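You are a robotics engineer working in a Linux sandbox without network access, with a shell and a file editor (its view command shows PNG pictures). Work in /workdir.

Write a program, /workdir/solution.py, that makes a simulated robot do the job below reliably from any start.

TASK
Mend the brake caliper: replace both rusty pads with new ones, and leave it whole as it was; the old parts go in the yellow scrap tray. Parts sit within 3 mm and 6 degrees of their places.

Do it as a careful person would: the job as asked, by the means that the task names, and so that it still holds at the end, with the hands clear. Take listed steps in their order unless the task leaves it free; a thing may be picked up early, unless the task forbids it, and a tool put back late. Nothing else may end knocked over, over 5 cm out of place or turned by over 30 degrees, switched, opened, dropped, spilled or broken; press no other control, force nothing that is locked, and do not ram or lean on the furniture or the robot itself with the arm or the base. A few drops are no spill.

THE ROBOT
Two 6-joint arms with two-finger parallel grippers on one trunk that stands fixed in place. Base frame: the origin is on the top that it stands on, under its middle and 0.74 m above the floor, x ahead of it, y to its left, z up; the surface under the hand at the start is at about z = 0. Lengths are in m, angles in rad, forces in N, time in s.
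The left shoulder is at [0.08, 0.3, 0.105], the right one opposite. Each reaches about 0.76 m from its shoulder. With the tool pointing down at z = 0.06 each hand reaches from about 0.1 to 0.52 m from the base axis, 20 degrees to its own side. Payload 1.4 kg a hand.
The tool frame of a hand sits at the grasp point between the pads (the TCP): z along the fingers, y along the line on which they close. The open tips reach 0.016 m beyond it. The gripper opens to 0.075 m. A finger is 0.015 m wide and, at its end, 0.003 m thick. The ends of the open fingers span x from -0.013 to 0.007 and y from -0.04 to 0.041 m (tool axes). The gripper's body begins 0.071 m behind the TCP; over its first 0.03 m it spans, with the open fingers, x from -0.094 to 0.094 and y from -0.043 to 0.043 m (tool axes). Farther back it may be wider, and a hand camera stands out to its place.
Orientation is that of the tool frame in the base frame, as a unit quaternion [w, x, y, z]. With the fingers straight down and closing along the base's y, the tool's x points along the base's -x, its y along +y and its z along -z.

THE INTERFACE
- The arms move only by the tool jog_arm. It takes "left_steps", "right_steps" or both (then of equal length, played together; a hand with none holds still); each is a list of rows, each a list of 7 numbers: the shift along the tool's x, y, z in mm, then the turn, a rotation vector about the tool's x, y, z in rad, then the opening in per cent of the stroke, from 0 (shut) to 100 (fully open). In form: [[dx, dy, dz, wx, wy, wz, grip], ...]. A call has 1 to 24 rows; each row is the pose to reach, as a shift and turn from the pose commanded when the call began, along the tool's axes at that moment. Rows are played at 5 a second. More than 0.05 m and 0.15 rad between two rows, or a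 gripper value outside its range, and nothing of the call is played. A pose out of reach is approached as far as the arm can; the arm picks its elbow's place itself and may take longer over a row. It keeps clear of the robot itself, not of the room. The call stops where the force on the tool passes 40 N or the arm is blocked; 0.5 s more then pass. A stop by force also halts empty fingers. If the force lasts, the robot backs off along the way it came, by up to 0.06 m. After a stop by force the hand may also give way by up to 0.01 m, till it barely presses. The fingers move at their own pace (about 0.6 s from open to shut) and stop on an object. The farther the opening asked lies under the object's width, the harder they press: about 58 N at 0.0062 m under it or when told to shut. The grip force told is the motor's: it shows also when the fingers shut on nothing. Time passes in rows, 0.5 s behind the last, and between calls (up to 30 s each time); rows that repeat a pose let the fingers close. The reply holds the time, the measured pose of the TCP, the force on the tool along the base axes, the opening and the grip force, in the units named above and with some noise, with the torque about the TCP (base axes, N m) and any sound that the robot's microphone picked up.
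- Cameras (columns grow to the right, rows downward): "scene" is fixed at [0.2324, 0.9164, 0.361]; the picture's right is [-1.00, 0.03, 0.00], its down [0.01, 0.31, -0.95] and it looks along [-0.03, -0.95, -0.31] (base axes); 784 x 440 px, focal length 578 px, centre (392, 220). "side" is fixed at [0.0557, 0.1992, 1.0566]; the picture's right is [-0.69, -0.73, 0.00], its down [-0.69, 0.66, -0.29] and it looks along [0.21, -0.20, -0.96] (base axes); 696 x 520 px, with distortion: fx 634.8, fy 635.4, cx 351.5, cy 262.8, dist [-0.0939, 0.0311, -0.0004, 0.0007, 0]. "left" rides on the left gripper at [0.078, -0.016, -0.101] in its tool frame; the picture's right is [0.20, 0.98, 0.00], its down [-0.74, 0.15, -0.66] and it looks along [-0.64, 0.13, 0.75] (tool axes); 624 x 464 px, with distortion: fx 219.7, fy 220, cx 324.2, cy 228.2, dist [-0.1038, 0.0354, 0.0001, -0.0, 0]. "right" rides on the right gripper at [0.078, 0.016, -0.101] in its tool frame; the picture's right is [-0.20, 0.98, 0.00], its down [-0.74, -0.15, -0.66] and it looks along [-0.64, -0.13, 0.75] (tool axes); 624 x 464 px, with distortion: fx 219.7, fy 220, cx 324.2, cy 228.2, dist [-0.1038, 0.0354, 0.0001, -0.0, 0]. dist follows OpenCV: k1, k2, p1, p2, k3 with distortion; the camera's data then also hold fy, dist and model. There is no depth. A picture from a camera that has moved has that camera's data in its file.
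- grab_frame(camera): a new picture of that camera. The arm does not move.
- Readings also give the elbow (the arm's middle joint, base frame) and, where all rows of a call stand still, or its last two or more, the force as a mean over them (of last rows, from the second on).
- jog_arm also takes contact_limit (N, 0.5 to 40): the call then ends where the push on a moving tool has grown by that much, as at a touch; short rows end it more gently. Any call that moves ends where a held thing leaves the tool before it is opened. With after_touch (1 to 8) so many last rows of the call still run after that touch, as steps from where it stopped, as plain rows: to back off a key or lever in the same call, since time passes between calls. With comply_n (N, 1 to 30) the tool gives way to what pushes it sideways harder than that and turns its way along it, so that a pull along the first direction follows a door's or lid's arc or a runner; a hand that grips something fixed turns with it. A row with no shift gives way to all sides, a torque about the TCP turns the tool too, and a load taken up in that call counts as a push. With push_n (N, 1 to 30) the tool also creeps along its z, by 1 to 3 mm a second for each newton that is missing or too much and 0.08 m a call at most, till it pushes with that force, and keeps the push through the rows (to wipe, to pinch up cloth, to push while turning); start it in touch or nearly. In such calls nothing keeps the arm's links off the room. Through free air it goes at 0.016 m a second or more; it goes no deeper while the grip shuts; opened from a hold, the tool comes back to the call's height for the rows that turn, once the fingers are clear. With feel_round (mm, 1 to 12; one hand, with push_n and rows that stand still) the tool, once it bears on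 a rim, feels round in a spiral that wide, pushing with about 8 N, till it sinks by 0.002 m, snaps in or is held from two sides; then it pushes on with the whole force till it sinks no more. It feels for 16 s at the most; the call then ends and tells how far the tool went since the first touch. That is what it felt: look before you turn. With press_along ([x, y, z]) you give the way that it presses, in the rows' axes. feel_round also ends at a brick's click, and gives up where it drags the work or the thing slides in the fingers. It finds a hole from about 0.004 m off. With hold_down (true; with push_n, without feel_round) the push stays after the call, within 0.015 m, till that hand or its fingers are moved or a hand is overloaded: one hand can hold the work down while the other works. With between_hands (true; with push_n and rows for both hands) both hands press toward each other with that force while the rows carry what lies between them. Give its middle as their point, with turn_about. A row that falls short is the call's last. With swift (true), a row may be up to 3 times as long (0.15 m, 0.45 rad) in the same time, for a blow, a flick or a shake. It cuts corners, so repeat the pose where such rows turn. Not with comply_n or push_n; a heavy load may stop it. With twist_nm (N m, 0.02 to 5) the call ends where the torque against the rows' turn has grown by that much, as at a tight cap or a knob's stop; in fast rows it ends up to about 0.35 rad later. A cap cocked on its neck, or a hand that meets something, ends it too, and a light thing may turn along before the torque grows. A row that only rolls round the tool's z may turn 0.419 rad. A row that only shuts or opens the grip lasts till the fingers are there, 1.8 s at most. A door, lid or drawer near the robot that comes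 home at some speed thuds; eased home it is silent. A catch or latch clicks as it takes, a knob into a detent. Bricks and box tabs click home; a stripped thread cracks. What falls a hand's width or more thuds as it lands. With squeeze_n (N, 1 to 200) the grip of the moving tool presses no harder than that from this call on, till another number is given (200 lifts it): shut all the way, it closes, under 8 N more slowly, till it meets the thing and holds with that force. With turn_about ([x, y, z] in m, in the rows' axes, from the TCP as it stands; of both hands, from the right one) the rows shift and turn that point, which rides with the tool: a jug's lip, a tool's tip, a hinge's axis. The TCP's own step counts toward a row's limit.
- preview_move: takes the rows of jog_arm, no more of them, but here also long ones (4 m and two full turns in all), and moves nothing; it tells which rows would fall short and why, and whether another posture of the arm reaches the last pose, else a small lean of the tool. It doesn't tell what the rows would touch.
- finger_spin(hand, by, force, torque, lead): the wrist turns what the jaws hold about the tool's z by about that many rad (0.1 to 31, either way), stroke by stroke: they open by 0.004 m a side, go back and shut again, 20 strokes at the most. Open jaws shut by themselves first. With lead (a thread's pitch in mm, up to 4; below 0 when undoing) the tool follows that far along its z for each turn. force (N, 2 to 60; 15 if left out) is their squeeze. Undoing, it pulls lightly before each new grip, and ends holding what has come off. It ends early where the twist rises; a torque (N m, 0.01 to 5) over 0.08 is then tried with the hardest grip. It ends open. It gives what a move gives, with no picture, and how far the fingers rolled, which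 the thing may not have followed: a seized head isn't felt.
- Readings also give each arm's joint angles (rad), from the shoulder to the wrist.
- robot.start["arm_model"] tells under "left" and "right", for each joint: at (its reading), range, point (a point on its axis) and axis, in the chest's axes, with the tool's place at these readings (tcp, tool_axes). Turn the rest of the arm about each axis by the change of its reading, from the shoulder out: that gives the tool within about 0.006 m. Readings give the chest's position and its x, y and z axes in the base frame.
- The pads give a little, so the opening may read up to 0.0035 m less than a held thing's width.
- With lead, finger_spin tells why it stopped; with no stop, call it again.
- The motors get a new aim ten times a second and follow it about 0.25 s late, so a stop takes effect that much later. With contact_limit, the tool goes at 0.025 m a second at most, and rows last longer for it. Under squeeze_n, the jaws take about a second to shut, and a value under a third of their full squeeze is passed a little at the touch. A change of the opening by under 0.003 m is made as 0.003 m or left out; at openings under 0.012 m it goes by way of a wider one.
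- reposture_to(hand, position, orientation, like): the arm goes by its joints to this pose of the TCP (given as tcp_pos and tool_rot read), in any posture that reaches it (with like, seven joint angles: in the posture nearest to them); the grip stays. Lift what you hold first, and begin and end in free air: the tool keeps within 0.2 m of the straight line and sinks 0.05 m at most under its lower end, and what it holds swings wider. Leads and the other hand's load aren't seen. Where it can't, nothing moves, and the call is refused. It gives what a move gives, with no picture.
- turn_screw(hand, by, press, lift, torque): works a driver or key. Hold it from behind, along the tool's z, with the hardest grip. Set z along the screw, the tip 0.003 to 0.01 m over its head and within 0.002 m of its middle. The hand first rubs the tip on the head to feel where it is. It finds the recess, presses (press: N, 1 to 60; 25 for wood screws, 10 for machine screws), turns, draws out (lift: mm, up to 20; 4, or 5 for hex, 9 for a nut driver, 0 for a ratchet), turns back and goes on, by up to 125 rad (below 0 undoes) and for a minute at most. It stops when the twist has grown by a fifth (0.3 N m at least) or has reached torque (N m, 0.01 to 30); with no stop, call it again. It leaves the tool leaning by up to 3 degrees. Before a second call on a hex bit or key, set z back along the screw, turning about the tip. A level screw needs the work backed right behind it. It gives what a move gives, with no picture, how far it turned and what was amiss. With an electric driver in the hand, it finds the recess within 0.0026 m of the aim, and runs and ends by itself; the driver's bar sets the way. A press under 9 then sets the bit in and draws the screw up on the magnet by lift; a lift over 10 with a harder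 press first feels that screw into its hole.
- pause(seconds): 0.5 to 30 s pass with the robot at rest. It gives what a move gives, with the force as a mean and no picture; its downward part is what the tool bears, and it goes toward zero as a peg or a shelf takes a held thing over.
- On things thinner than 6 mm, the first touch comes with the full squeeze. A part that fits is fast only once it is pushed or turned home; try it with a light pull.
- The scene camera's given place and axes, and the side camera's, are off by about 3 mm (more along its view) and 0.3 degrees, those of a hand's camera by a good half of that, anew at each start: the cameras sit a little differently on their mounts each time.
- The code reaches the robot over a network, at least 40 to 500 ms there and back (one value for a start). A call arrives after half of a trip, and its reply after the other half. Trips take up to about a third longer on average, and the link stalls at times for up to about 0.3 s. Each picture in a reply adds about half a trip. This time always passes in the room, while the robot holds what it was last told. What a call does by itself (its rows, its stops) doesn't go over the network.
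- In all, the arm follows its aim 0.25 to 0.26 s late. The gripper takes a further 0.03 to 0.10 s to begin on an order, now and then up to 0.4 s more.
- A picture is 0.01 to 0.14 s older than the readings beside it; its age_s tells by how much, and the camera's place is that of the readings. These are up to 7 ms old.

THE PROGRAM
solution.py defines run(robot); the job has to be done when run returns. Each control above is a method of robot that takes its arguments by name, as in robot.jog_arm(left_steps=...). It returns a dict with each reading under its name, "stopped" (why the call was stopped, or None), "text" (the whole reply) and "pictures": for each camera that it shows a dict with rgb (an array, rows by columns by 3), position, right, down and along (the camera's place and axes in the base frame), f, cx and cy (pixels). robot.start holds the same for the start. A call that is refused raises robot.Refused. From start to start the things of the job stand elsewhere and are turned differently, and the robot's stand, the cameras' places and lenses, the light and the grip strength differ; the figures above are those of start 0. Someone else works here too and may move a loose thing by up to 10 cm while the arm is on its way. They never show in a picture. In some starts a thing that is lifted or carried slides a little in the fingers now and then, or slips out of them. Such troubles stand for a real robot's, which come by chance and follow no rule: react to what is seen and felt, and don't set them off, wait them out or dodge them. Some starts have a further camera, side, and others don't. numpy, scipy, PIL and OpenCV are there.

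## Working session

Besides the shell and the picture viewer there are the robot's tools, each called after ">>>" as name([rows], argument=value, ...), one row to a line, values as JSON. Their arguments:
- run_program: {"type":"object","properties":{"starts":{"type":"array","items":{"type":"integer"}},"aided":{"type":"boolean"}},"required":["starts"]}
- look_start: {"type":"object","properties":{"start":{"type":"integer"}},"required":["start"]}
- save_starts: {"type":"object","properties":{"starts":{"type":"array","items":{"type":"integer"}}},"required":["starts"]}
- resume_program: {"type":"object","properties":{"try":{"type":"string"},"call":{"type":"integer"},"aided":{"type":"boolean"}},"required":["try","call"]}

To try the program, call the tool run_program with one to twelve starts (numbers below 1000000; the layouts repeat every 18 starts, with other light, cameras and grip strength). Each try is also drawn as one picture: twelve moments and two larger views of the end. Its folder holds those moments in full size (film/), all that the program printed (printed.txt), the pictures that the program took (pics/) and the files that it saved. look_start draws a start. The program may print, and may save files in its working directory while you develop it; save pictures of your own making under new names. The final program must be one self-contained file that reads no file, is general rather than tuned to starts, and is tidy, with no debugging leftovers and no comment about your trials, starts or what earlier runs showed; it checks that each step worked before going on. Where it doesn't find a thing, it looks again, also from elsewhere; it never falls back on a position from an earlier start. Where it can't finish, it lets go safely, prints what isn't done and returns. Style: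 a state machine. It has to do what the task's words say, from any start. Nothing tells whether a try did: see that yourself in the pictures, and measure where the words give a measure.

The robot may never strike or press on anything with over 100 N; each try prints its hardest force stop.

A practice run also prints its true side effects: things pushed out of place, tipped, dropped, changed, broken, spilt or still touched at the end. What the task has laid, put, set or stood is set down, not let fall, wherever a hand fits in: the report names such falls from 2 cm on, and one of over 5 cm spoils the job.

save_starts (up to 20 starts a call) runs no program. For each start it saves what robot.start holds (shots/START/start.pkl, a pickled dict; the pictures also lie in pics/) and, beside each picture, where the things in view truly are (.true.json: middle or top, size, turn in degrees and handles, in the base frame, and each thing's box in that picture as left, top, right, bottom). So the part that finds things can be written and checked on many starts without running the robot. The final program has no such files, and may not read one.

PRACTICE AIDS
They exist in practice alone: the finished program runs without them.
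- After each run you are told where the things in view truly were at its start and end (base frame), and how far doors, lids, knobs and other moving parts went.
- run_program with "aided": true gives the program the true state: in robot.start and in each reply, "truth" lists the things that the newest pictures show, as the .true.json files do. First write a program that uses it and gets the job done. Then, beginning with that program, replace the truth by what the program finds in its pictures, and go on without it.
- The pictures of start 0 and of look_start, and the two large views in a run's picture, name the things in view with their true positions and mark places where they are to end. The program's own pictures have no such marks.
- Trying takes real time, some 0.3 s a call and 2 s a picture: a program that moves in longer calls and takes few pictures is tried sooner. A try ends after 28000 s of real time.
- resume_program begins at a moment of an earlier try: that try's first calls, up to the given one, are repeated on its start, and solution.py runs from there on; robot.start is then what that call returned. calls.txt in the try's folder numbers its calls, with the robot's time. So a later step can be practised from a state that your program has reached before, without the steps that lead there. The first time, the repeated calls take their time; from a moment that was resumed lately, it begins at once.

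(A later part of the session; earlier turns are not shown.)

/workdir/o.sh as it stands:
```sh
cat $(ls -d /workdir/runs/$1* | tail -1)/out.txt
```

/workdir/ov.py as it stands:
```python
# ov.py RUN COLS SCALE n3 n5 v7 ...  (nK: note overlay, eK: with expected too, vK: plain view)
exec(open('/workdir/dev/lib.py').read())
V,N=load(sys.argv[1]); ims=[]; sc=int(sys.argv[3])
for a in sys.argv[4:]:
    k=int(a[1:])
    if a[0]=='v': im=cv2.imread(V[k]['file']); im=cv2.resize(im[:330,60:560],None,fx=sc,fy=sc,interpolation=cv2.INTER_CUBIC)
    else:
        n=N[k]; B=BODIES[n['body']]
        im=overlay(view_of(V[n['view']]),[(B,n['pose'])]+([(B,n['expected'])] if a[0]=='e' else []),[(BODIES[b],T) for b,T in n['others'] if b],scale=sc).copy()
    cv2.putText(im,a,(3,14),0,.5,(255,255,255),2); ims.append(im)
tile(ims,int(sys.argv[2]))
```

>>> run_program(starts=[2,6,7,9,10,11,12,13], aided=true)

```text
start 2: the program ran to its end; ended at 629 s after 450 calls; force stops 0; side effects: none; picture: runs/018_start2/film.png
truly, at the start (base frame, m): new blue pad middle [0.358, -0.265, 0.043], turned -84.0 degrees; new blue pad middle [0.428, -0.258, 0.043], turned -84.0 degrees; pad spring middle [0.36, -0.05, 0.087], turned -90.0 degrees; pad pin middle [0.352, -0.026, 0.087], turned -90.0 degrees; pad pin middle [0.352, -0.074, 0.087], turned -90.0 degrees; rusty pad middle [0.346, -0.05, 0.063], turned -90.0 degrees; rusty pad middle [0.374, -0.05, 0.063], turned 90.0 degrees; scrap top [0.32, 0.205, 0.004], turned -90.0 degrees; pad holder middle [0.393, -0.261, 0.013], turned -84.0 degrees; yellow scrap tray middle [0.32, 0.205, 0.014], turned -90.0 degrees; leaflet middle [0.595, 0.104, 0.133], turned -86.0 degrees; brake pad box middle [0.67,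 0.44, 0.038], turned -86.0 degrees; brake fluid bottle middle [0.68, -0.47, 0.088], turned -90.0 degrees; copper grease can middle [0.67, -0.57, 0.108], turned -105.0 degrees
truly, at the end (base frame, m): new blue pad middle [0.346, -0.049, 0.063], turned -90.0 degrees; new blue pad middle [0.374, -0.051, 0.063], turned 91.0 degrees; pad spring middle [0.362, -0.05, 0.087], turned -91.0 degrees; pad pin middle [0.352, -0.026, 0.087], turned -91.0 degrees; pad pin middle [0.352, -0.074, 0.087], turned -90.0 degrees; rusty pad middle [0.319, 0.16, 0.012], turned 4.0 degrees; rusty pad middle [0.304, 0.256, 0.012], turned 162.0 degrees; scrap top [0.32, 0.205, 0.004], turned -90.0 degrees; yellow scrap tray middle [0.32, 0.205, 0.014], turned -90.0 degrees; pad holder middle [0.393, -0.261, 0.013], turned -84.0 degrees; leaflet middle [0.595, 0.104, 0.133], turned -86.0 degrees
Trouble: the spring is not in the fingers as it was.
Trouble: the spring is not in the fingers as it was.
Trouble: the spring is not in the fingers as it was.
Trouble: the spring is not in the fingers as it was.
Trouble: the spring is not in the fingers as it was.
Trouble: the spring is not in the fingers as it was.
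Trouble: the spring is not in the fingers as it was.
Trouble: the spring is not in the fingers as it was.
Trouble: the spring is not in the fingers as it was.
Trouble: the spring is not in the fingers as it was.
Both pads are replaced, and the caliper is whole again.

start 6: the program ran to its end; ended at 505 s after 409 calls; force stops 0; side effects: none; picture: runs/018_start6/film.png
truly, at the start (base frame, m): new blue pad middle [0.25, -0.17, 0.043], turned -66.0 degrees; new blue pad middle [0.314, -0.141, 0.043], turned -66.0 degrees; pad spring middle [0.36, 0.1, 0.087], turned -90.0 degrees; pad pin middle [0.352, 0.124, 0.087], turned -90.0 degrees; pad pin middle [0.352, 0.076, 0.087], turned -90.0 degrees; rusty pad middle [0.346, 0.1, 0.063], turned -90.0 degrees; rusty pad middle [0.374, 0.1, 0.063], turned 90.0 degrees; scrap top [0.32, 0.355, 0.004], turned -90.0 degrees; yellow scrap tray middle [0.32, 0.355, 0.014], turned -90.0 degrees; pad holder middle [0.282, -0.156, 0.013], turned -66.0 degrees; leaflet middle [0.631, 0.219, 0.133], turned -89.0 degrees; brake fluid bottle middle [0.68, -0.32, 0.088], turned -90.0 degrees; copper grease can middle [0.67, -0.42, 0.108], turned -105.0 degrees; brake pad box middle [0.67, 0.59, 0.038], turned -86.0 degrees; engine oil bottle middle [0.67, -0.65, 0.112], turned -82.0 degrees
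truly, at the end (base frame, m): new blue pad middle [0.346, 0.1, 0.063], turned -90.0 degrees; new blue pad middle [0.374, 0.101, 0.063], turned 90.0 degrees; pad spring middle [0.36, 0.101, 0.087], turned -88.0 degrees; pad pin middle [0.352, 0.124, 0.087], turned -90.0 degrees; pad pin middle [0.352, 0.076, 0.087], turned -90.0 degrees; rusty pad middle [0.319, 0.312, 0.012], turned 2.0 degrees; rusty pad middle [0.324, 0.408, 0.012], turned 177.0 degrees; scrap top [0.32, 0.355, 0.004], turned -90.0 degrees; yellow scrap tray middle [0.32, 0.355, 0.014], turned -90.0 degrees; pad holder middle [0.282, -0.156, 0.013], turned -66.0 degrees; leaflet middle [0.631, 0.219, 0.133], turned -89.0 degrees; brake fluid bottle middle [0.68, -0.32, 0.088], turned -90.0 degrees; copper grease can middle [0.67, -0.42, 0.108], turned -105.0 degrees
Both pads are replaced, and the caliper is whole again.

start 7: the program ran to its end; ended at 476 s after 425 calls; force stops 0; side effects: none; picture: runs/018_start7/film.png
truly, at the start (base frame, m): new blue pad middle [0.17, -0.083, 0.043], turned -50.0 degrees; new blue pad middle [0.224, -0.039, 0.043], turned -50.0 degrees; pad spring middle [0.36, 0.15, 0.087], turned -90.0 degrees; pad pin middle [0.352, 0.174, 0.087], turned -90.0 degrees; pad pin middle [0.352, 0.126, 0.087], turned -90.0 degrees; rusty pad middle [0.346, 0.15, 0.063], turned -90.0 degrees; rusty pad middle [0.374, 0.15, 0.063], turned 90.0 degrees; scrap top [0.32, 0.405, 0.004], turned -90.0 degrees; yellow scrap tray middle [0.32, 0.405, 0.014], turned -90.0 degrees; leaflet middle [0.608, 0.173, 0.133], turned -90.0 degrees; copper grease can middle [0.67, -0.37, 0.108], turned -105.0 degrees; brake fluid bottle middle [0.68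, -0.27, 0.088], turned -90.0 degrees; pad holder middle [0.197, -0.061, 0.013], turned -50.0 degrees; engine oil bottle middle [0.67, -0.6, 0.112], turned -82.0 degrees; brake pad box middle [0.67, 0.64, 0.038], turned -86.0 degrees
truly, at the end (base frame, m): new blue pad middle [0.346, 0.151, 0.063], turned -90.0 degrees; new blue pad middle [0.375, 0.151, 0.063], turned 90.0 degrees; pad spring middle [0.361, 0.151, 0.087], turned -90.0 degrees; pad pin middle [0.352, 0.174, 0.087], turned -90.0 degrees; pad pin middle [0.352, 0.126, 0.087], turned -90.0 degrees; rusty pad middle [0.335, 0.36, 0.012], turned 19.0 degrees; rusty pad middle [0.32, 0.454, 0.012], turned 173.0 degrees; scrap top [0.32, 0.405, 0.004], turned -90.0 degrees; yellow scrap tray middle [0.32, 0.405, 0.014], turned -90.0 degrees; pad holder middle [0.197, -0.061, 0.013], turned -50.0 degrees; leaflet middle [0.608, 0.173, 0.133], turned -90.0 degrees; copper grease can middle [0.67, -0.37, 0.108], turned -105.0 degrees; brake fluid bottle middle [0.68, -0.27, 0.088], turned -90.0 degrees
Both pads are replaced, and the caliper is whole again.

start 9: the program ran to its end; ended at 1076 s after 987 calls; force stops 0; side effects: none; picture: runs/018_start9/film.png
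truly, at the start (base frame, m): new blue pad middle [0.316, -0.225, 0.043], turned -60.0 degrees; new blue pad middle [0.377, -0.191, 0.043], turned -60.0 degrees; pad spring middle [0.26, 0.05, 0.087], turned -90.0 degrees; pad pin middle [0.252, 0.074, 0.087], turned -90.0 degrees; pad pin middle [0.252, 0.026, 0.087], turned -90.0 degrees; rusty pad middle [0.246, 0.05, 0.063], turned -90.0 degrees; rusty pad middle [0.274, 0.05, 0.063], turned 90.0 degrees; scrap top [0.22, 0.305, 0.004], turned -90.0 degrees; pad holder middle [0.346, -0.208, 0.013], turned -60.0 degrees; leaflet middle [0.484, 0.13, 0.133], turned -95.0 degrees; brake fluid bottle middle [0.58, -0.37, 0.088], turned -90.0 degrees; yellow scrap tray middle [0.22, 0.305, 0.014], turned -90.0 degrees; copper grease can middle [0.57, -0.47, 0.108], turned -105.0 degrees; brake pad box middle [0.57, 0.54, 0.038], turned -86.0 degrees; engine oil bottle middle [0.57, -0.7, 0.112], turned -82.0 degrees
truly, at the end (base frame, m): new blue pad middle [0.316, -0.225, 0.043], turned -60.0 degrees; new blue pad middle [0.377, -0.191, 0.043], turned -60.0 degrees; pad spring middle [0.261, 0.05, 0.087], turned -90.0 degrees; pad pin middle [0.252, 0.074, 0.087], turned -90.0 degrees; pad pin middle [0.247, 0.026, 0.087], turned -91.0 degrees; rusty pad middle [0.245, 0.05, 0.063], turned -90.0 degrees; rusty pad middle [0.274, 0.05, 0.063], turned 90.0 degrees; scrap top [0.22, 0.305, 0.004], turned -90.0 degrees; yellow scrap tray middle [0.22, 0.305, 0.014], turned -90.0 degrees; pad holder middle [0.346, -0.208, 0.013], turned -60.0 degrees; leaflet middle [0.484, 0.13, 0.133], turned -95.0 degrees; brake fluid bottle middle [0.58, -0.37, 0.088], turned -90.0 degrees; copper grease can middle [0.57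, -0.47, 0.108], turned -105.0 degrees; brake pad box middle [0.57, 0.54, 0.038], turned -86.0 degrees
Trouble: the tray is not to be found.
Trouble: the pin is not parked as it should be.
Trouble: the pin is not where it was.
Trouble: the pin is not parked as it should be.
Trouble: the pin is not parked as it should be.
Trouble: the pin is not parked as it should be.
Trouble: the pin is not parked as it should be.
Trouble: the pin is not parked as it should be.
Trouble: the pin is not parked as it should be.
Trouble: the pin is not parked as it should be.
Trouble: the pin is not parked as it should be.
Trouble: the pin is not parked as it should be.
Trouble: the pin is not parked as it should be.
Trouble: the pin is not parked as it should be.
Trouble: the pin is not parked as it should be.
Trouble: the pin is not parked as it should be.
Not done: a old pad is not in its place.
Not done: a old pad is not in its place.
Not done: a new pad is not in its place.
Not done: a new pad is not in its place.
Not done: a pin is not in its place.

start 10: the program ran to its end; ended at 416 s after 274 calls; force stops 0; side effects: none; picture: runs/018_start10/film.png
truly, at the start (base frame, m): new blue pad middle [0.117, -0.037, 0.043], turned -119.0 degrees; new blue pad middle [0.178, -0.071, 0.043], turned -119.0 degrees; pad spring middle [0.26, 0.1, 0.087], turned -90.0 degrees; pad pin middle [0.252, 0.124, 0.087], turned -90.0 degrees; pad pin middle [0.252, 0.076, 0.087], turned -90.0 degrees; rusty pad middle [0.246, 0.1, 0.063], turned -90.0 degrees; rusty pad middle [0.274, 0.1, 0.063], turned 90.0 degrees; scrap top [0.22, 0.355, 0.004], turned -90.0 degrees; leaflet middle [0.466, 0.25, 0.133], turned -78.0 degrees; yellow scrap tray middle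 [0.22, 0.355, 0.014], turned -90.0 degrees; brake fluid bottle middle [0.58, -0.32, 0.088], turned -90.0 degrees; copper grease can middle [0.57, -0.42, 0.108], turned -105.0 degrees; pad holder middle [0.147, -0.054, 0.013], turned -119.0 degrees; engine oil bottle middle [0.57, -0.65, 0.112], turned -82.0 degrees; brake pad box middle [0.57, 0.59, 0.038], turned -86.0 degrees
truly, at the end (base frame, m): new blue pad middle [0.246, 0.101, 0.063], turned -90.0 degrees; new blue pad middle [0.308, -0.025, 0.014], turned 168.0 degrees; pad spring middle [0.275, -0.152, 0.006], turned -74.0 degrees; pad pin middle [0.184, 0.124, 0.084], turned -89.0 degrees; pad pin middle [0.181, 0.077, 0.084], turned -91.0 degrees; rusty pad middle [0.231, 0.321, 0.012], turned 13.0 degrees; rusty pad middle [0.23, 0.406, 0.012], turned -155.0 degrees; scrap top [0.22, 0.355, 0.004], turned -90.0 degrees; yellow scrap tray middle [0.22, 0.355, 0.014], turned -90.0 degrees; leaflet middle [0.466, 0.25, 0.133], turned -78.0 degrees; pad holder middle [0.147, -0.054, 0.013], turned -119.0 degrees; brake fluid bottle middle [0.58, -0.32, 0.088], turned -90.0 degrees; copper grease can middle [0.57, -0.42, 0.108], turned -105.0 degrees; brake pad box middle [0.57, 0.59, 0.038], turned -86.0 degrees
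Trouble: the new pad is not in the fingers as it was.
Trouble: something slipped out of the left hand.
Trouble: there is no way to take the new pad.
Trouble: there is no way to take the new pad.
Trouble: there is no way to take the new pad.
Trouble: there is no way to take the new pad.
Trouble: there is no way to take the new pad.
Trouble: there is no way to take the new pad.
Trouble: there is no way to take the new pad.
Trouble: there is no way to take the new pad.
Trouble: there is no way to take the new pad.
Trouble: there is no way to take the new pad.
Trouble: there is no way to take the new pad.
Not done: a new pad is not in its place.
Not done: a spring is not in its place.
Not done: a pin is not in its place.
Not done: a pin is not in its place.

start 11: the program ran to its end; ended at 421 s after 397 calls; force stops 0; side effects: none; picture: runs/018_start11/film.png
truly, at the start (base frame, m): new blue pad middle [0.202, -0.158, 0.043], turned -52.0 degrees; new blue pad middle [0.258, -0.115, 0.043], turned -52.0 degrees; pad spring middle [0.31, 0.05, 0.087], turned -90.0 degrees; pad pin middle [0.302, 0.074, 0.087], turned -90.0 degrees; pad pin middle [0.302, 0.026, 0.087], turned -90.0 degrees; rusty pad middle [0.296, 0.05, 0.063], turned -90.0 degrees; rusty pad middle [0.324, 0.05, 0.063], turned 90.0 degrees; scrap top [0.27, 0.305, 0.004], turned -90.0 degrees; yellow scrap tray middle [0.27, 0.305, 0.014], turned -90.0 degrees; leaflet middle [0.545, 0.166, 0.133], turned -96.0 degrees; brake fluid bottle middle [0.63, -0.37, 0.088], turned -90.0 degrees; pad holder middle [0.23, -0.136, 0.013], turned -52.0 degrees; copper grease can middle [0.62, -0.47, 0.108], turned -105.0 degrees; brake pad box middle [0.62, 0.54, 0.038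], turned -86.0 degrees
truly, at the end (base frame, m): new blue pad middle [0.296, 0.051, 0.063], turned -90.0 degrees; new blue pad middle [0.325, 0.05, 0.063], turned 90.0 degrees; pad spring middle [0.311, 0.05, 0.087], turned -90.0 degrees; pad pin middle [0.302, 0.074, 0.087], turned -90.0 degrees; pad pin middle [0.302, 0.026, 0.087], turned -90.0 degrees; rusty pad middle [0.282, 0.252, 0.012], turned -11.0 degrees; rusty pad middle [0.279, 0.36, 0.012], turned -169.0 degrees; scrap top [0.27, 0.305, 0.004], turned -90.0 degrees; yellow scrap tray middle [0.27, 0.305, 0.014], turned -90.0 degrees; pad holder middle [0.23, -0.136, 0.013], turned -52.0 degrees; leaflet middle [0.545, 0.166, 0.133], turned -96.0 degrees; brake fluid bottle middle [0.63, -0.37, 0.088], turned -90.0 degrees; copper grease can middle [0.62, -0.47, 0.108], turned -105.0 degrees
Trouble: the left hand was stopped: stopped in row 4 (left hand): the arm was blocked (hand on something outside); the commanded pose is now the measured one.
Both pads are replaced, and the caliper is whole again.

start 12: the program ran to its end; ended at 450 s after 396 calls; force stops 0; side effects: none; picture: runs/018_start12/film.png
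truly, at the start (base frame, m): new blue pad middle [0.296, -0.149, 0.043], turned -90.0 degrees; new blue pad middle [0.366, -0.149, 0.043], turned -90.0 degrees; pad spring middle [0.31, 0.05, 0.087], turned -90.0 degrees; pad pin middle [0.302, 0.074, 0.087], turned -90.0 degrees; pad pin middle [0.302, 0.026, 0.087], turned -90.0 degrees; rusty pad middle [0.296, 0.05, 0.063], turned -90.0 degrees; rusty pad middle [0.324, 0.05, 0.063], turned 90.0 degrees; scrap top [0.27, 0.305, 0.004], turned -90.0 degrees; yellow scrap tray middle [0.27, 0.305, 0.014], turned -90.0 degrees; pad holder middle [0.331, -0.149, 0.013], turned -90.0 degrees; brake fluid bottle middle [0.63, -0.37, 0.088], turned -90.0 degrees; copper grease can middle [0.62, -0.47, 0.108], turned -105.0 degrees; leaflet middle [0.574, 0.051, 0.133], turned -92.0 degrees; brake pad box middle [0.62, 0.54, 0.038], turned -86.0 degrees
truly, at the end (base frame, m): new blue pad middle [0.296, 0.05, 0.063], turned -90.0 degrees; new blue pad middle [0.325, 0.05, 0.063], turned 90.0 degrees; pad spring middle [0.31, 0.051, 0.087], turned -90.0 degrees; pad pin middle [0.302, 0.074, 0.087], turned -90.0 degrees; pad pin middle [0.302, 0.026, 0.087], turned -90.0 degrees; rusty pad middle [0.283, 0.252, 0.012], turned -13.0 degrees; rusty pad middle [0.28, 0.356, 0.012], turned -167.0 degrees; scrap top [0.27, 0.305, 0.004], turned -90.0 degrees; yellow scrap tray middle [0.27, 0.305, 0.014], turned -90.0 degrees; pad holder middle [0.331, -0.149, 0.013], turned -90.0 degrees; leaflet middle [0.574, 0.051, 0.133], turned -92.0 degrees; brake fluid bottle middle [0.63, -0.37, 0.088], turned -90.0 degrees; copper grease can middle [0.62, -0.47, 0.108], turned -105.0 degrees
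Trouble: the left hand was stopped: stopped in row 3 (left hand): the arm was blocked (hand on something outside); the commanded pose is now the measured one.
Both pads are replaced, and the caliper is whole again.

start 13: the program ran to its end; ended at 446 s after 388 calls; force stops 0; side effects: none; picture: runs/018_start13/film.png
truly, at the start (base frame, m): new blue pad middle [0.185, -0.102, 0.043], turned -67.0 degrees; new blue pad middle [0.249, -0.075, 0.043], turned -67.0 degrees; pad spring middle [0.36, 0.1, 0.087], turned -90.0 degrees; pad pin middle [0.352, 0.124, 0.087], turned -90.0 degrees; pad pin middle [0.352, 0.076, 0.087], turned -90.0 degrees; rusty pad middle [0.346, 0.1, 0.063], turned -90.0 degrees; rusty pad middle [0.374, 0.1, 0.063], turned 90.0 degrees; scrap top [0.32, 0.355, 0.004], turned -90.0 degrees; yellow scrap tray middle [0.32, 0.355, 0.014], turned -90.0 degrees; leaflet middle [0.572, 0.194, 0.133], turned -96.0 degrees; brake fluid bottle middle [0.68, -0.32, 0.088], turned -90.0 degrees; copper grease can middle [0.67, -0.42, 0.108], turned -105.0 degrees; pad holder middle [0.217, -0.089, 0.013], turned -67.0 degrees; brake pad box middle [0.67, 0.59, 0.038], turned -86.0 degrees; engine oil bottle middle [0.67, -0.65, 0.112], turned -82.0 degrees
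truly, at the end (base frame, m): new blue pad middle [0.346, 0.101, 0.063], turned -90.0 degrees; new blue pad middle [0.374, 0.101, 0.063], turned 90.0 degrees; pad spring middle [0.36, 0.1, 0.087], turned -90.0 degrees; pad pin middle [0.352, 0.124, 0.087], turned -90.0 degrees; pad pin middle [0.352, 0.076, 0.087], turned -90.0 degrees; rusty pad middle [0.32, 0.31, 0.012], turned 3.0 degrees; rusty pad middle [0.306, 0.402, 0.012], turned 174.0 degrees; scrap top [0.32, 0.355, 0.004], turned -90.0 degrees; yellow scrap tray middle [0.32, 0.355, 0.014], turned -90.0 degrees; pad holder middle [0.217, -0.089, 0.013], turned -67.0 degrees; leaflet middle [0.572, 0.194, 0.133], turned -96.0 degrees; brake fluid bottle middle [0.68, -0.32, 0.088], turned -90.0 degrees; copper grease can middle [0.67, -0.42, 0.108], turned -105.0 degrees
Both pads are replaced, and the caliper is whole again.
```

```bash
cd /workdir; sh o.sh 018_start9 | head -120 | cut -c1-170 | awk 'NR<30 || /^==|TROUBLE|grasp|drawn|released/ || NR%3==0'
```

```text
== survey None None 0.0
calibrate left 0.92 [-1.34  0.86 -0.66]
calibrate right 0.78 [ 0.76 -0.22  1.06]
discover caliper [(0.77, array([262.,  42.,   0.]), 0), (0.68, array([254.,  28.,   0.]), -10), (0.68, array([266.,  28.,   0.]), 0)]
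identify [0.81 0.23 0.77 0.8 ]
  #2 n0 caliper q0.81 n901 l0.91 [-0.7 -3.0 5.2 -1.1 -1.3 -1.3] 
  #3 n1 caliper q0.80 n888 l0.88 [0.2 -1.1 0.1 -0.2 -0.1 -0.0] 
  #4 n2 caliper q0.85 n411 l0.88 [-0.5 3.4 0.5 0.1 -0.1 0.1] 
discover tray [(0.85, array([244., 316.,   0.]), 10), (0.85, array([238., 304.,   0.]), 0), (0.82, array([210., 332.,   0.]), -80)]
identify [0.05 0.22 0.03 0.32 0.01]
  #5 n3 caliper q0.78 n255 l0.95 [-0.2 -0.3 0.2 -0.0 0.1 0.1] 
discover tray [(0.76, array([266., 308.,   0.]), -10), (0.76, array([266., 302.,   0.]), 0), (0.65, array([244., 280.,   0.]), 30)]
identify [0.03 0.11 0.01 0.   0.01]
  #6 n4 caliper q0.76 n641 l0.89 [-0.2 -0.6 0.3 -0.1 0.0 -0.2] 
discover tray [(0.56, array([234., 268.,   0.]), -80), (0.55, array([282., 268.,   0.]), 60), (0.47, array([ 566., -386.,    0.]), 10)]
identify [0.   0.05 0.14 0.1 ]
discover tray [(0.58, array([252., 410.,   0.]), -40), (0.58, array([246., 416.,   0.]), -60)]
identify [0. 0.]
  #8 n5 caliper q0.79 n836 l0.82 [0.2 -0.4 0.1 0.0 -0.0 0.0] 
discover tray [(0.84, array([212., 280.,   0.]), 0), (0.83, array([212., 286.,   0.]), -20), (0.77, array([234., 260.,   0.]), -40)]
identify [0.33 0.03 0.03 0.05 0.07]
discover tray [(0.84, array([212., 346.,   0.]), -30), (0.84, array([212., 346.,   0.]), 0), (0.82, array([216., 380.,   0.]), -10)]
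identify [0.02 0.31 0.03 0.12 0.  ]
  #10 n6 caliper q0.75 n378 l0.83 [-0.8 -1.2 0.8 -0.2 -0.0 -0.0] BAD
  #10 n7 caliper q0.73 n376 l0.82 [-0.7 -1.1 0.8 -0.2 -0.0 -0.0] 
discover tray [(0.37, array([ 578., -400.,    0.]), 80), (0.36, array([ 560., -388.,    0.]), -90)]
identify []
  #11 n8 caliper q0.79 n879 l0.88 [0.3 0.3 0.4 -0.0 -0.0 0.0] 
discover tray [(0.44, array([ 590., -400.,    0.]), 0), (0.44, array([ 584., -394.,    0.]), -10)]
identify []
identify [0. 0.]
TROUBLE the tray is not to be found 
== regroup None None 59.1
== take pin -1 59.1
  #14 n10 caliper q0.72 n666 l0.84 [0.6 -0.6 1.2 -0.2 -0.1 -0.0] 
  #15 n13 caliper q0.64 n494 l0.93 [-0.2 0.1 -0.2 -0.1 0.1 -0.1] 
grasp pin 13.6 [0.6 0.3 -0.6 0.1 -0.2 -0.3]
== park_pin pin -1 70.9
  slide 6 F2.6 [4.1 -0.8 -0.6 -0.2 -1.0 -0.2] [4.8, -2.9, -0.8]  [(0, 0, 87, 0.0, 0)]
  slide 9 F6.7 [3.4 -0.4 -0.8 0.3 -1.2 -0.4] [10.4, -0.7, -0.6]  [(2, 0, 87, 0.0, 0)]
  slide 16 F9.4 [2.9 -0.1 -0.8 0.4 -1.1 -0.7] [10.5, 0.1, 0.0]  [(9, 0, 87, 0.0, 0)]
  slide 27 F10.7 [-0.3 0.1 -0.4 0.7 -0.7 -0.9] [11.1, 2.1, -0.1]  [(24, 0, 87, 0.0, -1)]
  slide 37 F12.7 [2.5 0.1 0.1 0.2 -0.7 -0.9] [9.9, -2.3, 0.3]  [(30, 0, 87, 0.0, -1)]
  slide 39 F17.2 [4.9 0.2 0.0 0.4 -0.7 -0.9] [9.7, -1.6, 0.1]  [(30, 0, 87, 0.0, -1)]
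  slide 39 F22.4 [4.9 0.3 0.0 0.2 -0.7 -0.9] [10.1, -1.9, 0.1]  [(30, 0, 87, 0.0, -1)]
    in hand [0.7 0.1 0.5 0.0 -4.7 0.3] 13.6
drawn 21.86 [(22, 0, 87, 0.0, -1)]
  slide 27 F0.0 [4.3 -0.7 0.7 0.5 -0.5 0.0] [-7.1, -0.8, -9.5]  [(22, 0, 87, 0.0, -1)]
  slide 28 F4.0 [4.6 -0.8 0.4 0.1 -1.1 -0.3] [-3.8, -3.6, -2.9]  [(22, 0, 87, 0.0, -1)]
  #17 n18 caliper q0.63 n520 l0.89 [1.3 0.5 0.6 -0.1 -0.1 0.2] BAD
drawn 19.01 [(18, 0, 87, 0.0, 0)]
  slide 24 F0.0 [4.5 -0.2 0.9 0.0 -0.8 -0.0] [-8.4, -1.7, -1.8]  [(18, 0, 87, 0.0, -1)]
  slide 25 F4.0 [4.6 -0.5 0.8 -0.2 -1.3 -0.1] [-4.9, -4.1, -6.1]  [(18, 0, 87, 0.0, -1)]
  #18 n21 caliper q0.65 n534 l0.90 [0.8 0.6 0.0 -0.0 -0.0 0.1] BAD
drawn 14.42 [(14, 0, 87, 0.0, -1)]
  slide 19 F0.0 [4.6 -0.4 0.9 0.4 -0.7 -0.1] [-8.2, 0.3, -4.5]  [(13, 0, 87, 0.0, -1)]
  slide 20 F4.0 [4.4 -0.8 0.5 0.4 -1.1 -0.3] [-4.0, 0.3, -4.0]  [(13, 0, 87, 0.0, -1)]
  #19 n24 caliper q0.68 n537 l0.95 [0.5 0.1 0.3 -0.0 -0.0 0.1] 
drawn 9.44 [(8, 0, 87, 0.0, 0)]
  #20 n26 pin q0.46 n108 l0.70 [1.9 0.1 0.2 -0.0 0.1 0.2] 
released 7.58 [(6, 0, 87, -1.0, 0)]
TROUBLE the pin is not parked as it should be [([-8, 24, 87], -90.0, 90), ([-14, -24, 87], -91.0, 90)]
== regroup pin -1 129.2
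== take pin -1 129.2
  #21 n27 caliper q0.69 n642 l0.85 [-1.3 -0.6 -0.6 -0.0 0.2 -0.2] 
  #22 n30 pin q0.68 n88 l0.63 [-0.2 0.1 0.1 -0.0 0.1 -0.1] 
grasp pin 13.6 [-0.8 0.1 -0.4 -0.4 0.1 0.4]
== park_pin pin -1 140.1
  slide 13 F0.0 [4.2 -0.5 0.5 -0.2 -1.2 0.4] [3.9, -3.2, -4.3]  [(6, 0, 87, 0.0, -1)]
  slide 16 F4.3 [4.1 -0.9 -0.2 -0.2 -1.6 0.3] [8.9, -2.6, 0.6]  [(6, 0, 87, 0.0, -1)]
  slide 20 F8.0 [1.4 -0.7 -0.4 0.3 -2.0 -0.1] [13.0, 2.4, -2.6]  [(12, 0, 87, 0.0, -1)]
  slide 31 F9.2 [0.6 -0.5 -0.2 -0.2 -1.7 -0.3] [12.5, -2.7, -0.6]  [(24, 0, 87, 0.0, -1)]
```

```bash
cd /workdir && for r in 11 12; do sh o.sh 018_start$r | grep -B9 -A4 TROUBLE | cut -c1-170; echo; done; sh o.sh 018_start2 | grep -m2 -B7 -A1 TROUBLE | cut -c1-170;  sh o.sh 018_start2 | grep -A12 TROUBLE | tail -14 | cut -c1-170; echo;  sh o.sh 018_start10 | grep -m3 -B14 -A1 TROUBLE | cut -c1-170
```

```text
  #29 n55 old pad q0.63 n163 l0.50 [-0.0 -0.2 -0.0 -0.2 -0.2 -0.1] BAD
  #29 n56 old pad q0.62 n159 l0.50 [0.0 -0.1 -0.1 -0.1 -0.1 -0.0] 
    in hand [0.1 0.0 -1.1 -0.2 -0.7 -0.1] 4.8
  #29 n57 tray q0.90 n111 l0.91 [-9.0 3.6 -0.0 0.1 0.3 -1.5] 
  lower 10 [-0.7 -0.1 11.5 -0.1 -0.0 0.1] [0.4, 0.2, -2.3]
  lower 3 [-1.1 0.2 2.7 -0.1 -0.0 0.1] [0.1, 0.8, -1.7]
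  lower 0 [-1.1 0.1 1.7 -0.1 0.1 0.1] [-0.4, 0.6, -2.0]
  lower -2 [-0.3 2.0 1.1 0.6 0.7 -0.2] [-0.6, 0.5, -0.3]
  lower -4 [-0.2 2.7 1.2 1.5 1.0 -0.6] [0.4, -0.3, -0.8]
TROUBLE the left hand was stopped: stopped in row 4 (left hand): the arm was blocked (hand on something outside); the commanded pose is now the measured one [([-28, 202, 
== regroup old pad 1 177.8
== take new pad -1 179.0
  #30 n58 holder q0.94 n516 l0.71 [1.2 5.6 4.0 -0.6 0.0 -5.6] 
  #30 n59 new pad q0.90 n214 l0.78 [0.1 -0.2 0.1 -0.0 0.1 -0.1] 

tray 16.85 0.5
  #32 n62 old pad q0.68 n185 l0.54 [-0.1 -0.0 -0.1 -0.1 -0.0 -0.1] 
    in hand [0.4 0.1 2.3 -0.1 0.4 0.1] 4.7
  #32 n63 tray q0.86 n104 l0.84 [-8.1 2.6 0.5 0.1 0.2 -1.1] 
  lower 10 [0.9 -0.2 8.4 -0.1 -0.1 0.1] [-0.7, -0.5, -0.9]
  lower 3 [-0.4 0.4 2.0 -0.1 0.1 -0.1] [-0.3, 0.2, -1.6]
  lower 0 [-0.6 1.1 1.3 0.3 0.3 -0.2] [-1.7, 0.6, -0.5]
  lower -2 [-0.6 1.6 1.0 0.6 0.6 -0.4] [-0.1, 2.8, -0.4]
  lower -4 [-0.7 1.2 0.7 0.6 0.6 -0.4] [-2.8, 3.3, 3.0]
TROUBLE the left hand was stopped: stopped in row 3 (left hand): the arm was blocked (hand on something outside); the commanded pose is now the measured one [([-27, 202, 
== regroup old pad 1 201.3
== take new pad -1 202.5
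  #33 n64 holder q0.96 n543 l0.74 [-1.5 -3.0 3.0 -0.4 0.1 -0.3] 
  #33 n65 new pad q0.97 n241 l0.81 [-0.2 -0.0 0.0 -0.0 0.3 0.0] 

  #66 n122 spring q0.76 n159 l0.75 [0.6 -0.1 0.0 -0.0 0.0 0.0] 
grasp spring 49.5 [0.5 -1.1 -0.4 -0.0 -0.2 0.0]
  #67 n123 spring q0.76 n125 l0.67 [-0.3 0.3 0.1 0.4 0.6 -0.2] 
    in hand [0.2 0.1 -0.1 0.2 0.7 0.2] 49.5
== seat_spring spring 0 476.4
  #68 n124 spring q0.25 n51 l0.28 [0.1 0.7 -4.4 -1.1 -0.1 -0.6] BAD
  #68 n125 spring q0.09 n12 l0.40 [0.0 0.0 -0.2 -0.0 -0.0 0.0] BAD
TROUBLE the spring is not in the fingers as it was [([-2, 4, 113], -90.0, 53)]
== regroup spring 0 481.5
== seat_spring spring 0 481.5
  #69 n126 spring q0.33 n61 l0.34 [-0.1 0.2 -3.9 -0.8 -0.0 0.2] BAD
  #69 n127 spring q0.29 n54 l0.33 [-0.1 -0.0 -4.1 -0.2 -0.0 0.1] BAD
TROUBLE the spring is not in the fingers as it was [([-1, 3, 114], -89.0, 53)]
== regroup spring 0 484.2
  #77 n143 spring q0.23 n48 l0.30 [-0.2 0.0 -6.2 -0.3 -0.1 0.1] BAD
TROUBLE the spring is not in the fingers as it was [([0, 3, 114], -89.0, 53)]
== regroup spring 0 506.7
== seat_spring spring 0 506.7
  #78 n144 spring q0.40 n66 l0.32 [-0.6 -0.2 -4.3 -0.6 0.1 0.6] BAD
  #78 n145 spring q0.40 n64 l0.32 [-0.4 -0.0 -4.3 -0.4 0.2 0.6] 
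    in hand [0.3 -0.3 4.2 0.4 0.3 -0.4] 49.5
  #78 n146 caliper q0.75 n408 l0.79 [0.4 -0.3 0.3 -0.1 0.1 0.2] 
  #79 n147 spring q0.34 n72 l0.36 [-0.3 -1.8 0.3 -3.7 0.7 0.9] BAD
  #79 n148 spring q0.31 n65 l0.31 [-0.2 -0.2 0.3 -0.4 0.0 0.0] 
    in hand [0.1 -0.5 3.9 0.4 -0.1 -0.4] 49.5
  #79 n149 caliper q0.78 n394 l0.88 [-0.4 -0.3 0.1 -0.0 0.0 -0.2] 
  lower 3 [1.1 -2.6 5.9 -0.8 -0.5 -0.2] [2.0, 0.2, 9.6]
  lower 0 [1.7 -2.1 2.4 -0.9 -0.6 -0.2] [0.8, -0.2, 8.2]

  #45 n86 new pad q0.96 n124 l0.87 [-0.7 0.4 -2.0 0.3 0.6 -0.1] 
    in hand [-0.0 0.1 2.5 -0.1 0.6 -0.1] 4.3
bare 0.78 0.99
  lower 3 [-0.1 0.7 4.0 0.1 -0.2 -0.2] [0.0, -1.1, -2.3]
  lower 0 [-0.0 -0.2 2.6 0.0 -0.1 -0.4] [1.2, 1.1, 2.4]
  lower -2 [0.6 -0.5 1.7 -0.0 -0.4 -0.4] [1.3, -0.1, 7.6]
  #46 n87 new pad q0.97 n199 l0.87 [0.4 0.1 -0.4 0.5 -0.1 -0.2] 
== take new pad 1 300.5
  #47 n88 new pad q0.95 n327 l0.87 [5.6 0.8 0.4 -0.5 0.1 0.4] 
  #48 n89 new pad q0.88 n224 l0.85 [0.5 0.5 0.5 -0.2 0.0 -0.0] 
  #49 n90 new pad q0.92 n256 l0.80 [0.0 -0.5 0.4 -0.0 -0.0 -0.2] 
grasp new pad 4.8 [-0.1 -0.8 -0.2 -0.3 0.0 0.3]
  #50 n91 new pad q0.01 n13 l0.31 [-0.1 0.1 -0.3 0.0 0.0 -0.0] BAD
  #50 n92 new pad q0.01 n13 l0.31 [0.0 0.0 -0.2 0.0 -0.1 -0.0] BAD
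TROUBLE the new pad is not in the fingers as it was [([-14, 1, 63], -90.0, 0), ([33, -160, 37], 167.0, 2)]
== regroup new pad 1 318.7
== seat_pad new pad 1 318.7
TROUBLE something slipped out of the left hand [([-14, 1, 63], -90.0, 0), ([48, -125, 14], 168.0, 81)]
== regroup new pad 1 320.2
== look_for new pad 1 321.3
  #51 n93 holder q0.98 n131 l0.56 [-0.4 0.4 0.2 0.0 0.0 0.1] 
  #51 n94 caliper q0.75 n831 l0.83 [-2.1 -0.3 0.0 0.0 0.1 0.1] 
discover new pad [(0.57, array([293., -93.,   0.]), -105), (0.56, array([289., -94.,   0.]), -120), (0.56, array([349., -60.,   0.]), -45)]
identify [0.11 0.   0.13 0.07 0.   0.   0.74]
  #51 n95 new pad q0.74 n167 l0.33 [-0.5 0.8 -1.6 1.5 -0.1 -1.1] 
found new pad table [300.0 -62.8 13.5 -56.2 75.1 58.1] [([-14, 1, 63], -90.0, 0), ([48, -125, 14], 168.0, 81)]
== take new pad 1 327.9
TROUBLE there is no way to take the new pad [([-14, 1, 63], -90.0, 0), ([48, -125, 14], 168.0, 81)]
== regroup new pad 1 327.9
```

```bash
cd /workdir && python ov.py 018_start9 3 1 v4 v5 v6 v7 v8 v9 && cp v/c.png v/a.png; awk '$2>172 && $2<180' runs/018_start11/calls.txt; ls runs/018_start11/film
```

```text
153 172.2 s jog_arm
154 173.0 s jog_arm
155 173.7 s jog_arm
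156 174.5 s jog_arm
157 175.2 s jog_arm
158 176.6 s jog_arm
159 177.8 s jog_arm
160 179.0 s jog_arm
161 179.1 s preview_move
00_0s.png
01_28s.png
02_50s.png
03_71s.png
04_94s.png
05_120s.png
06_149s.png
07_187s.png
08_236s.png
09_290s.png
10_357s.png
11_421s.png
```

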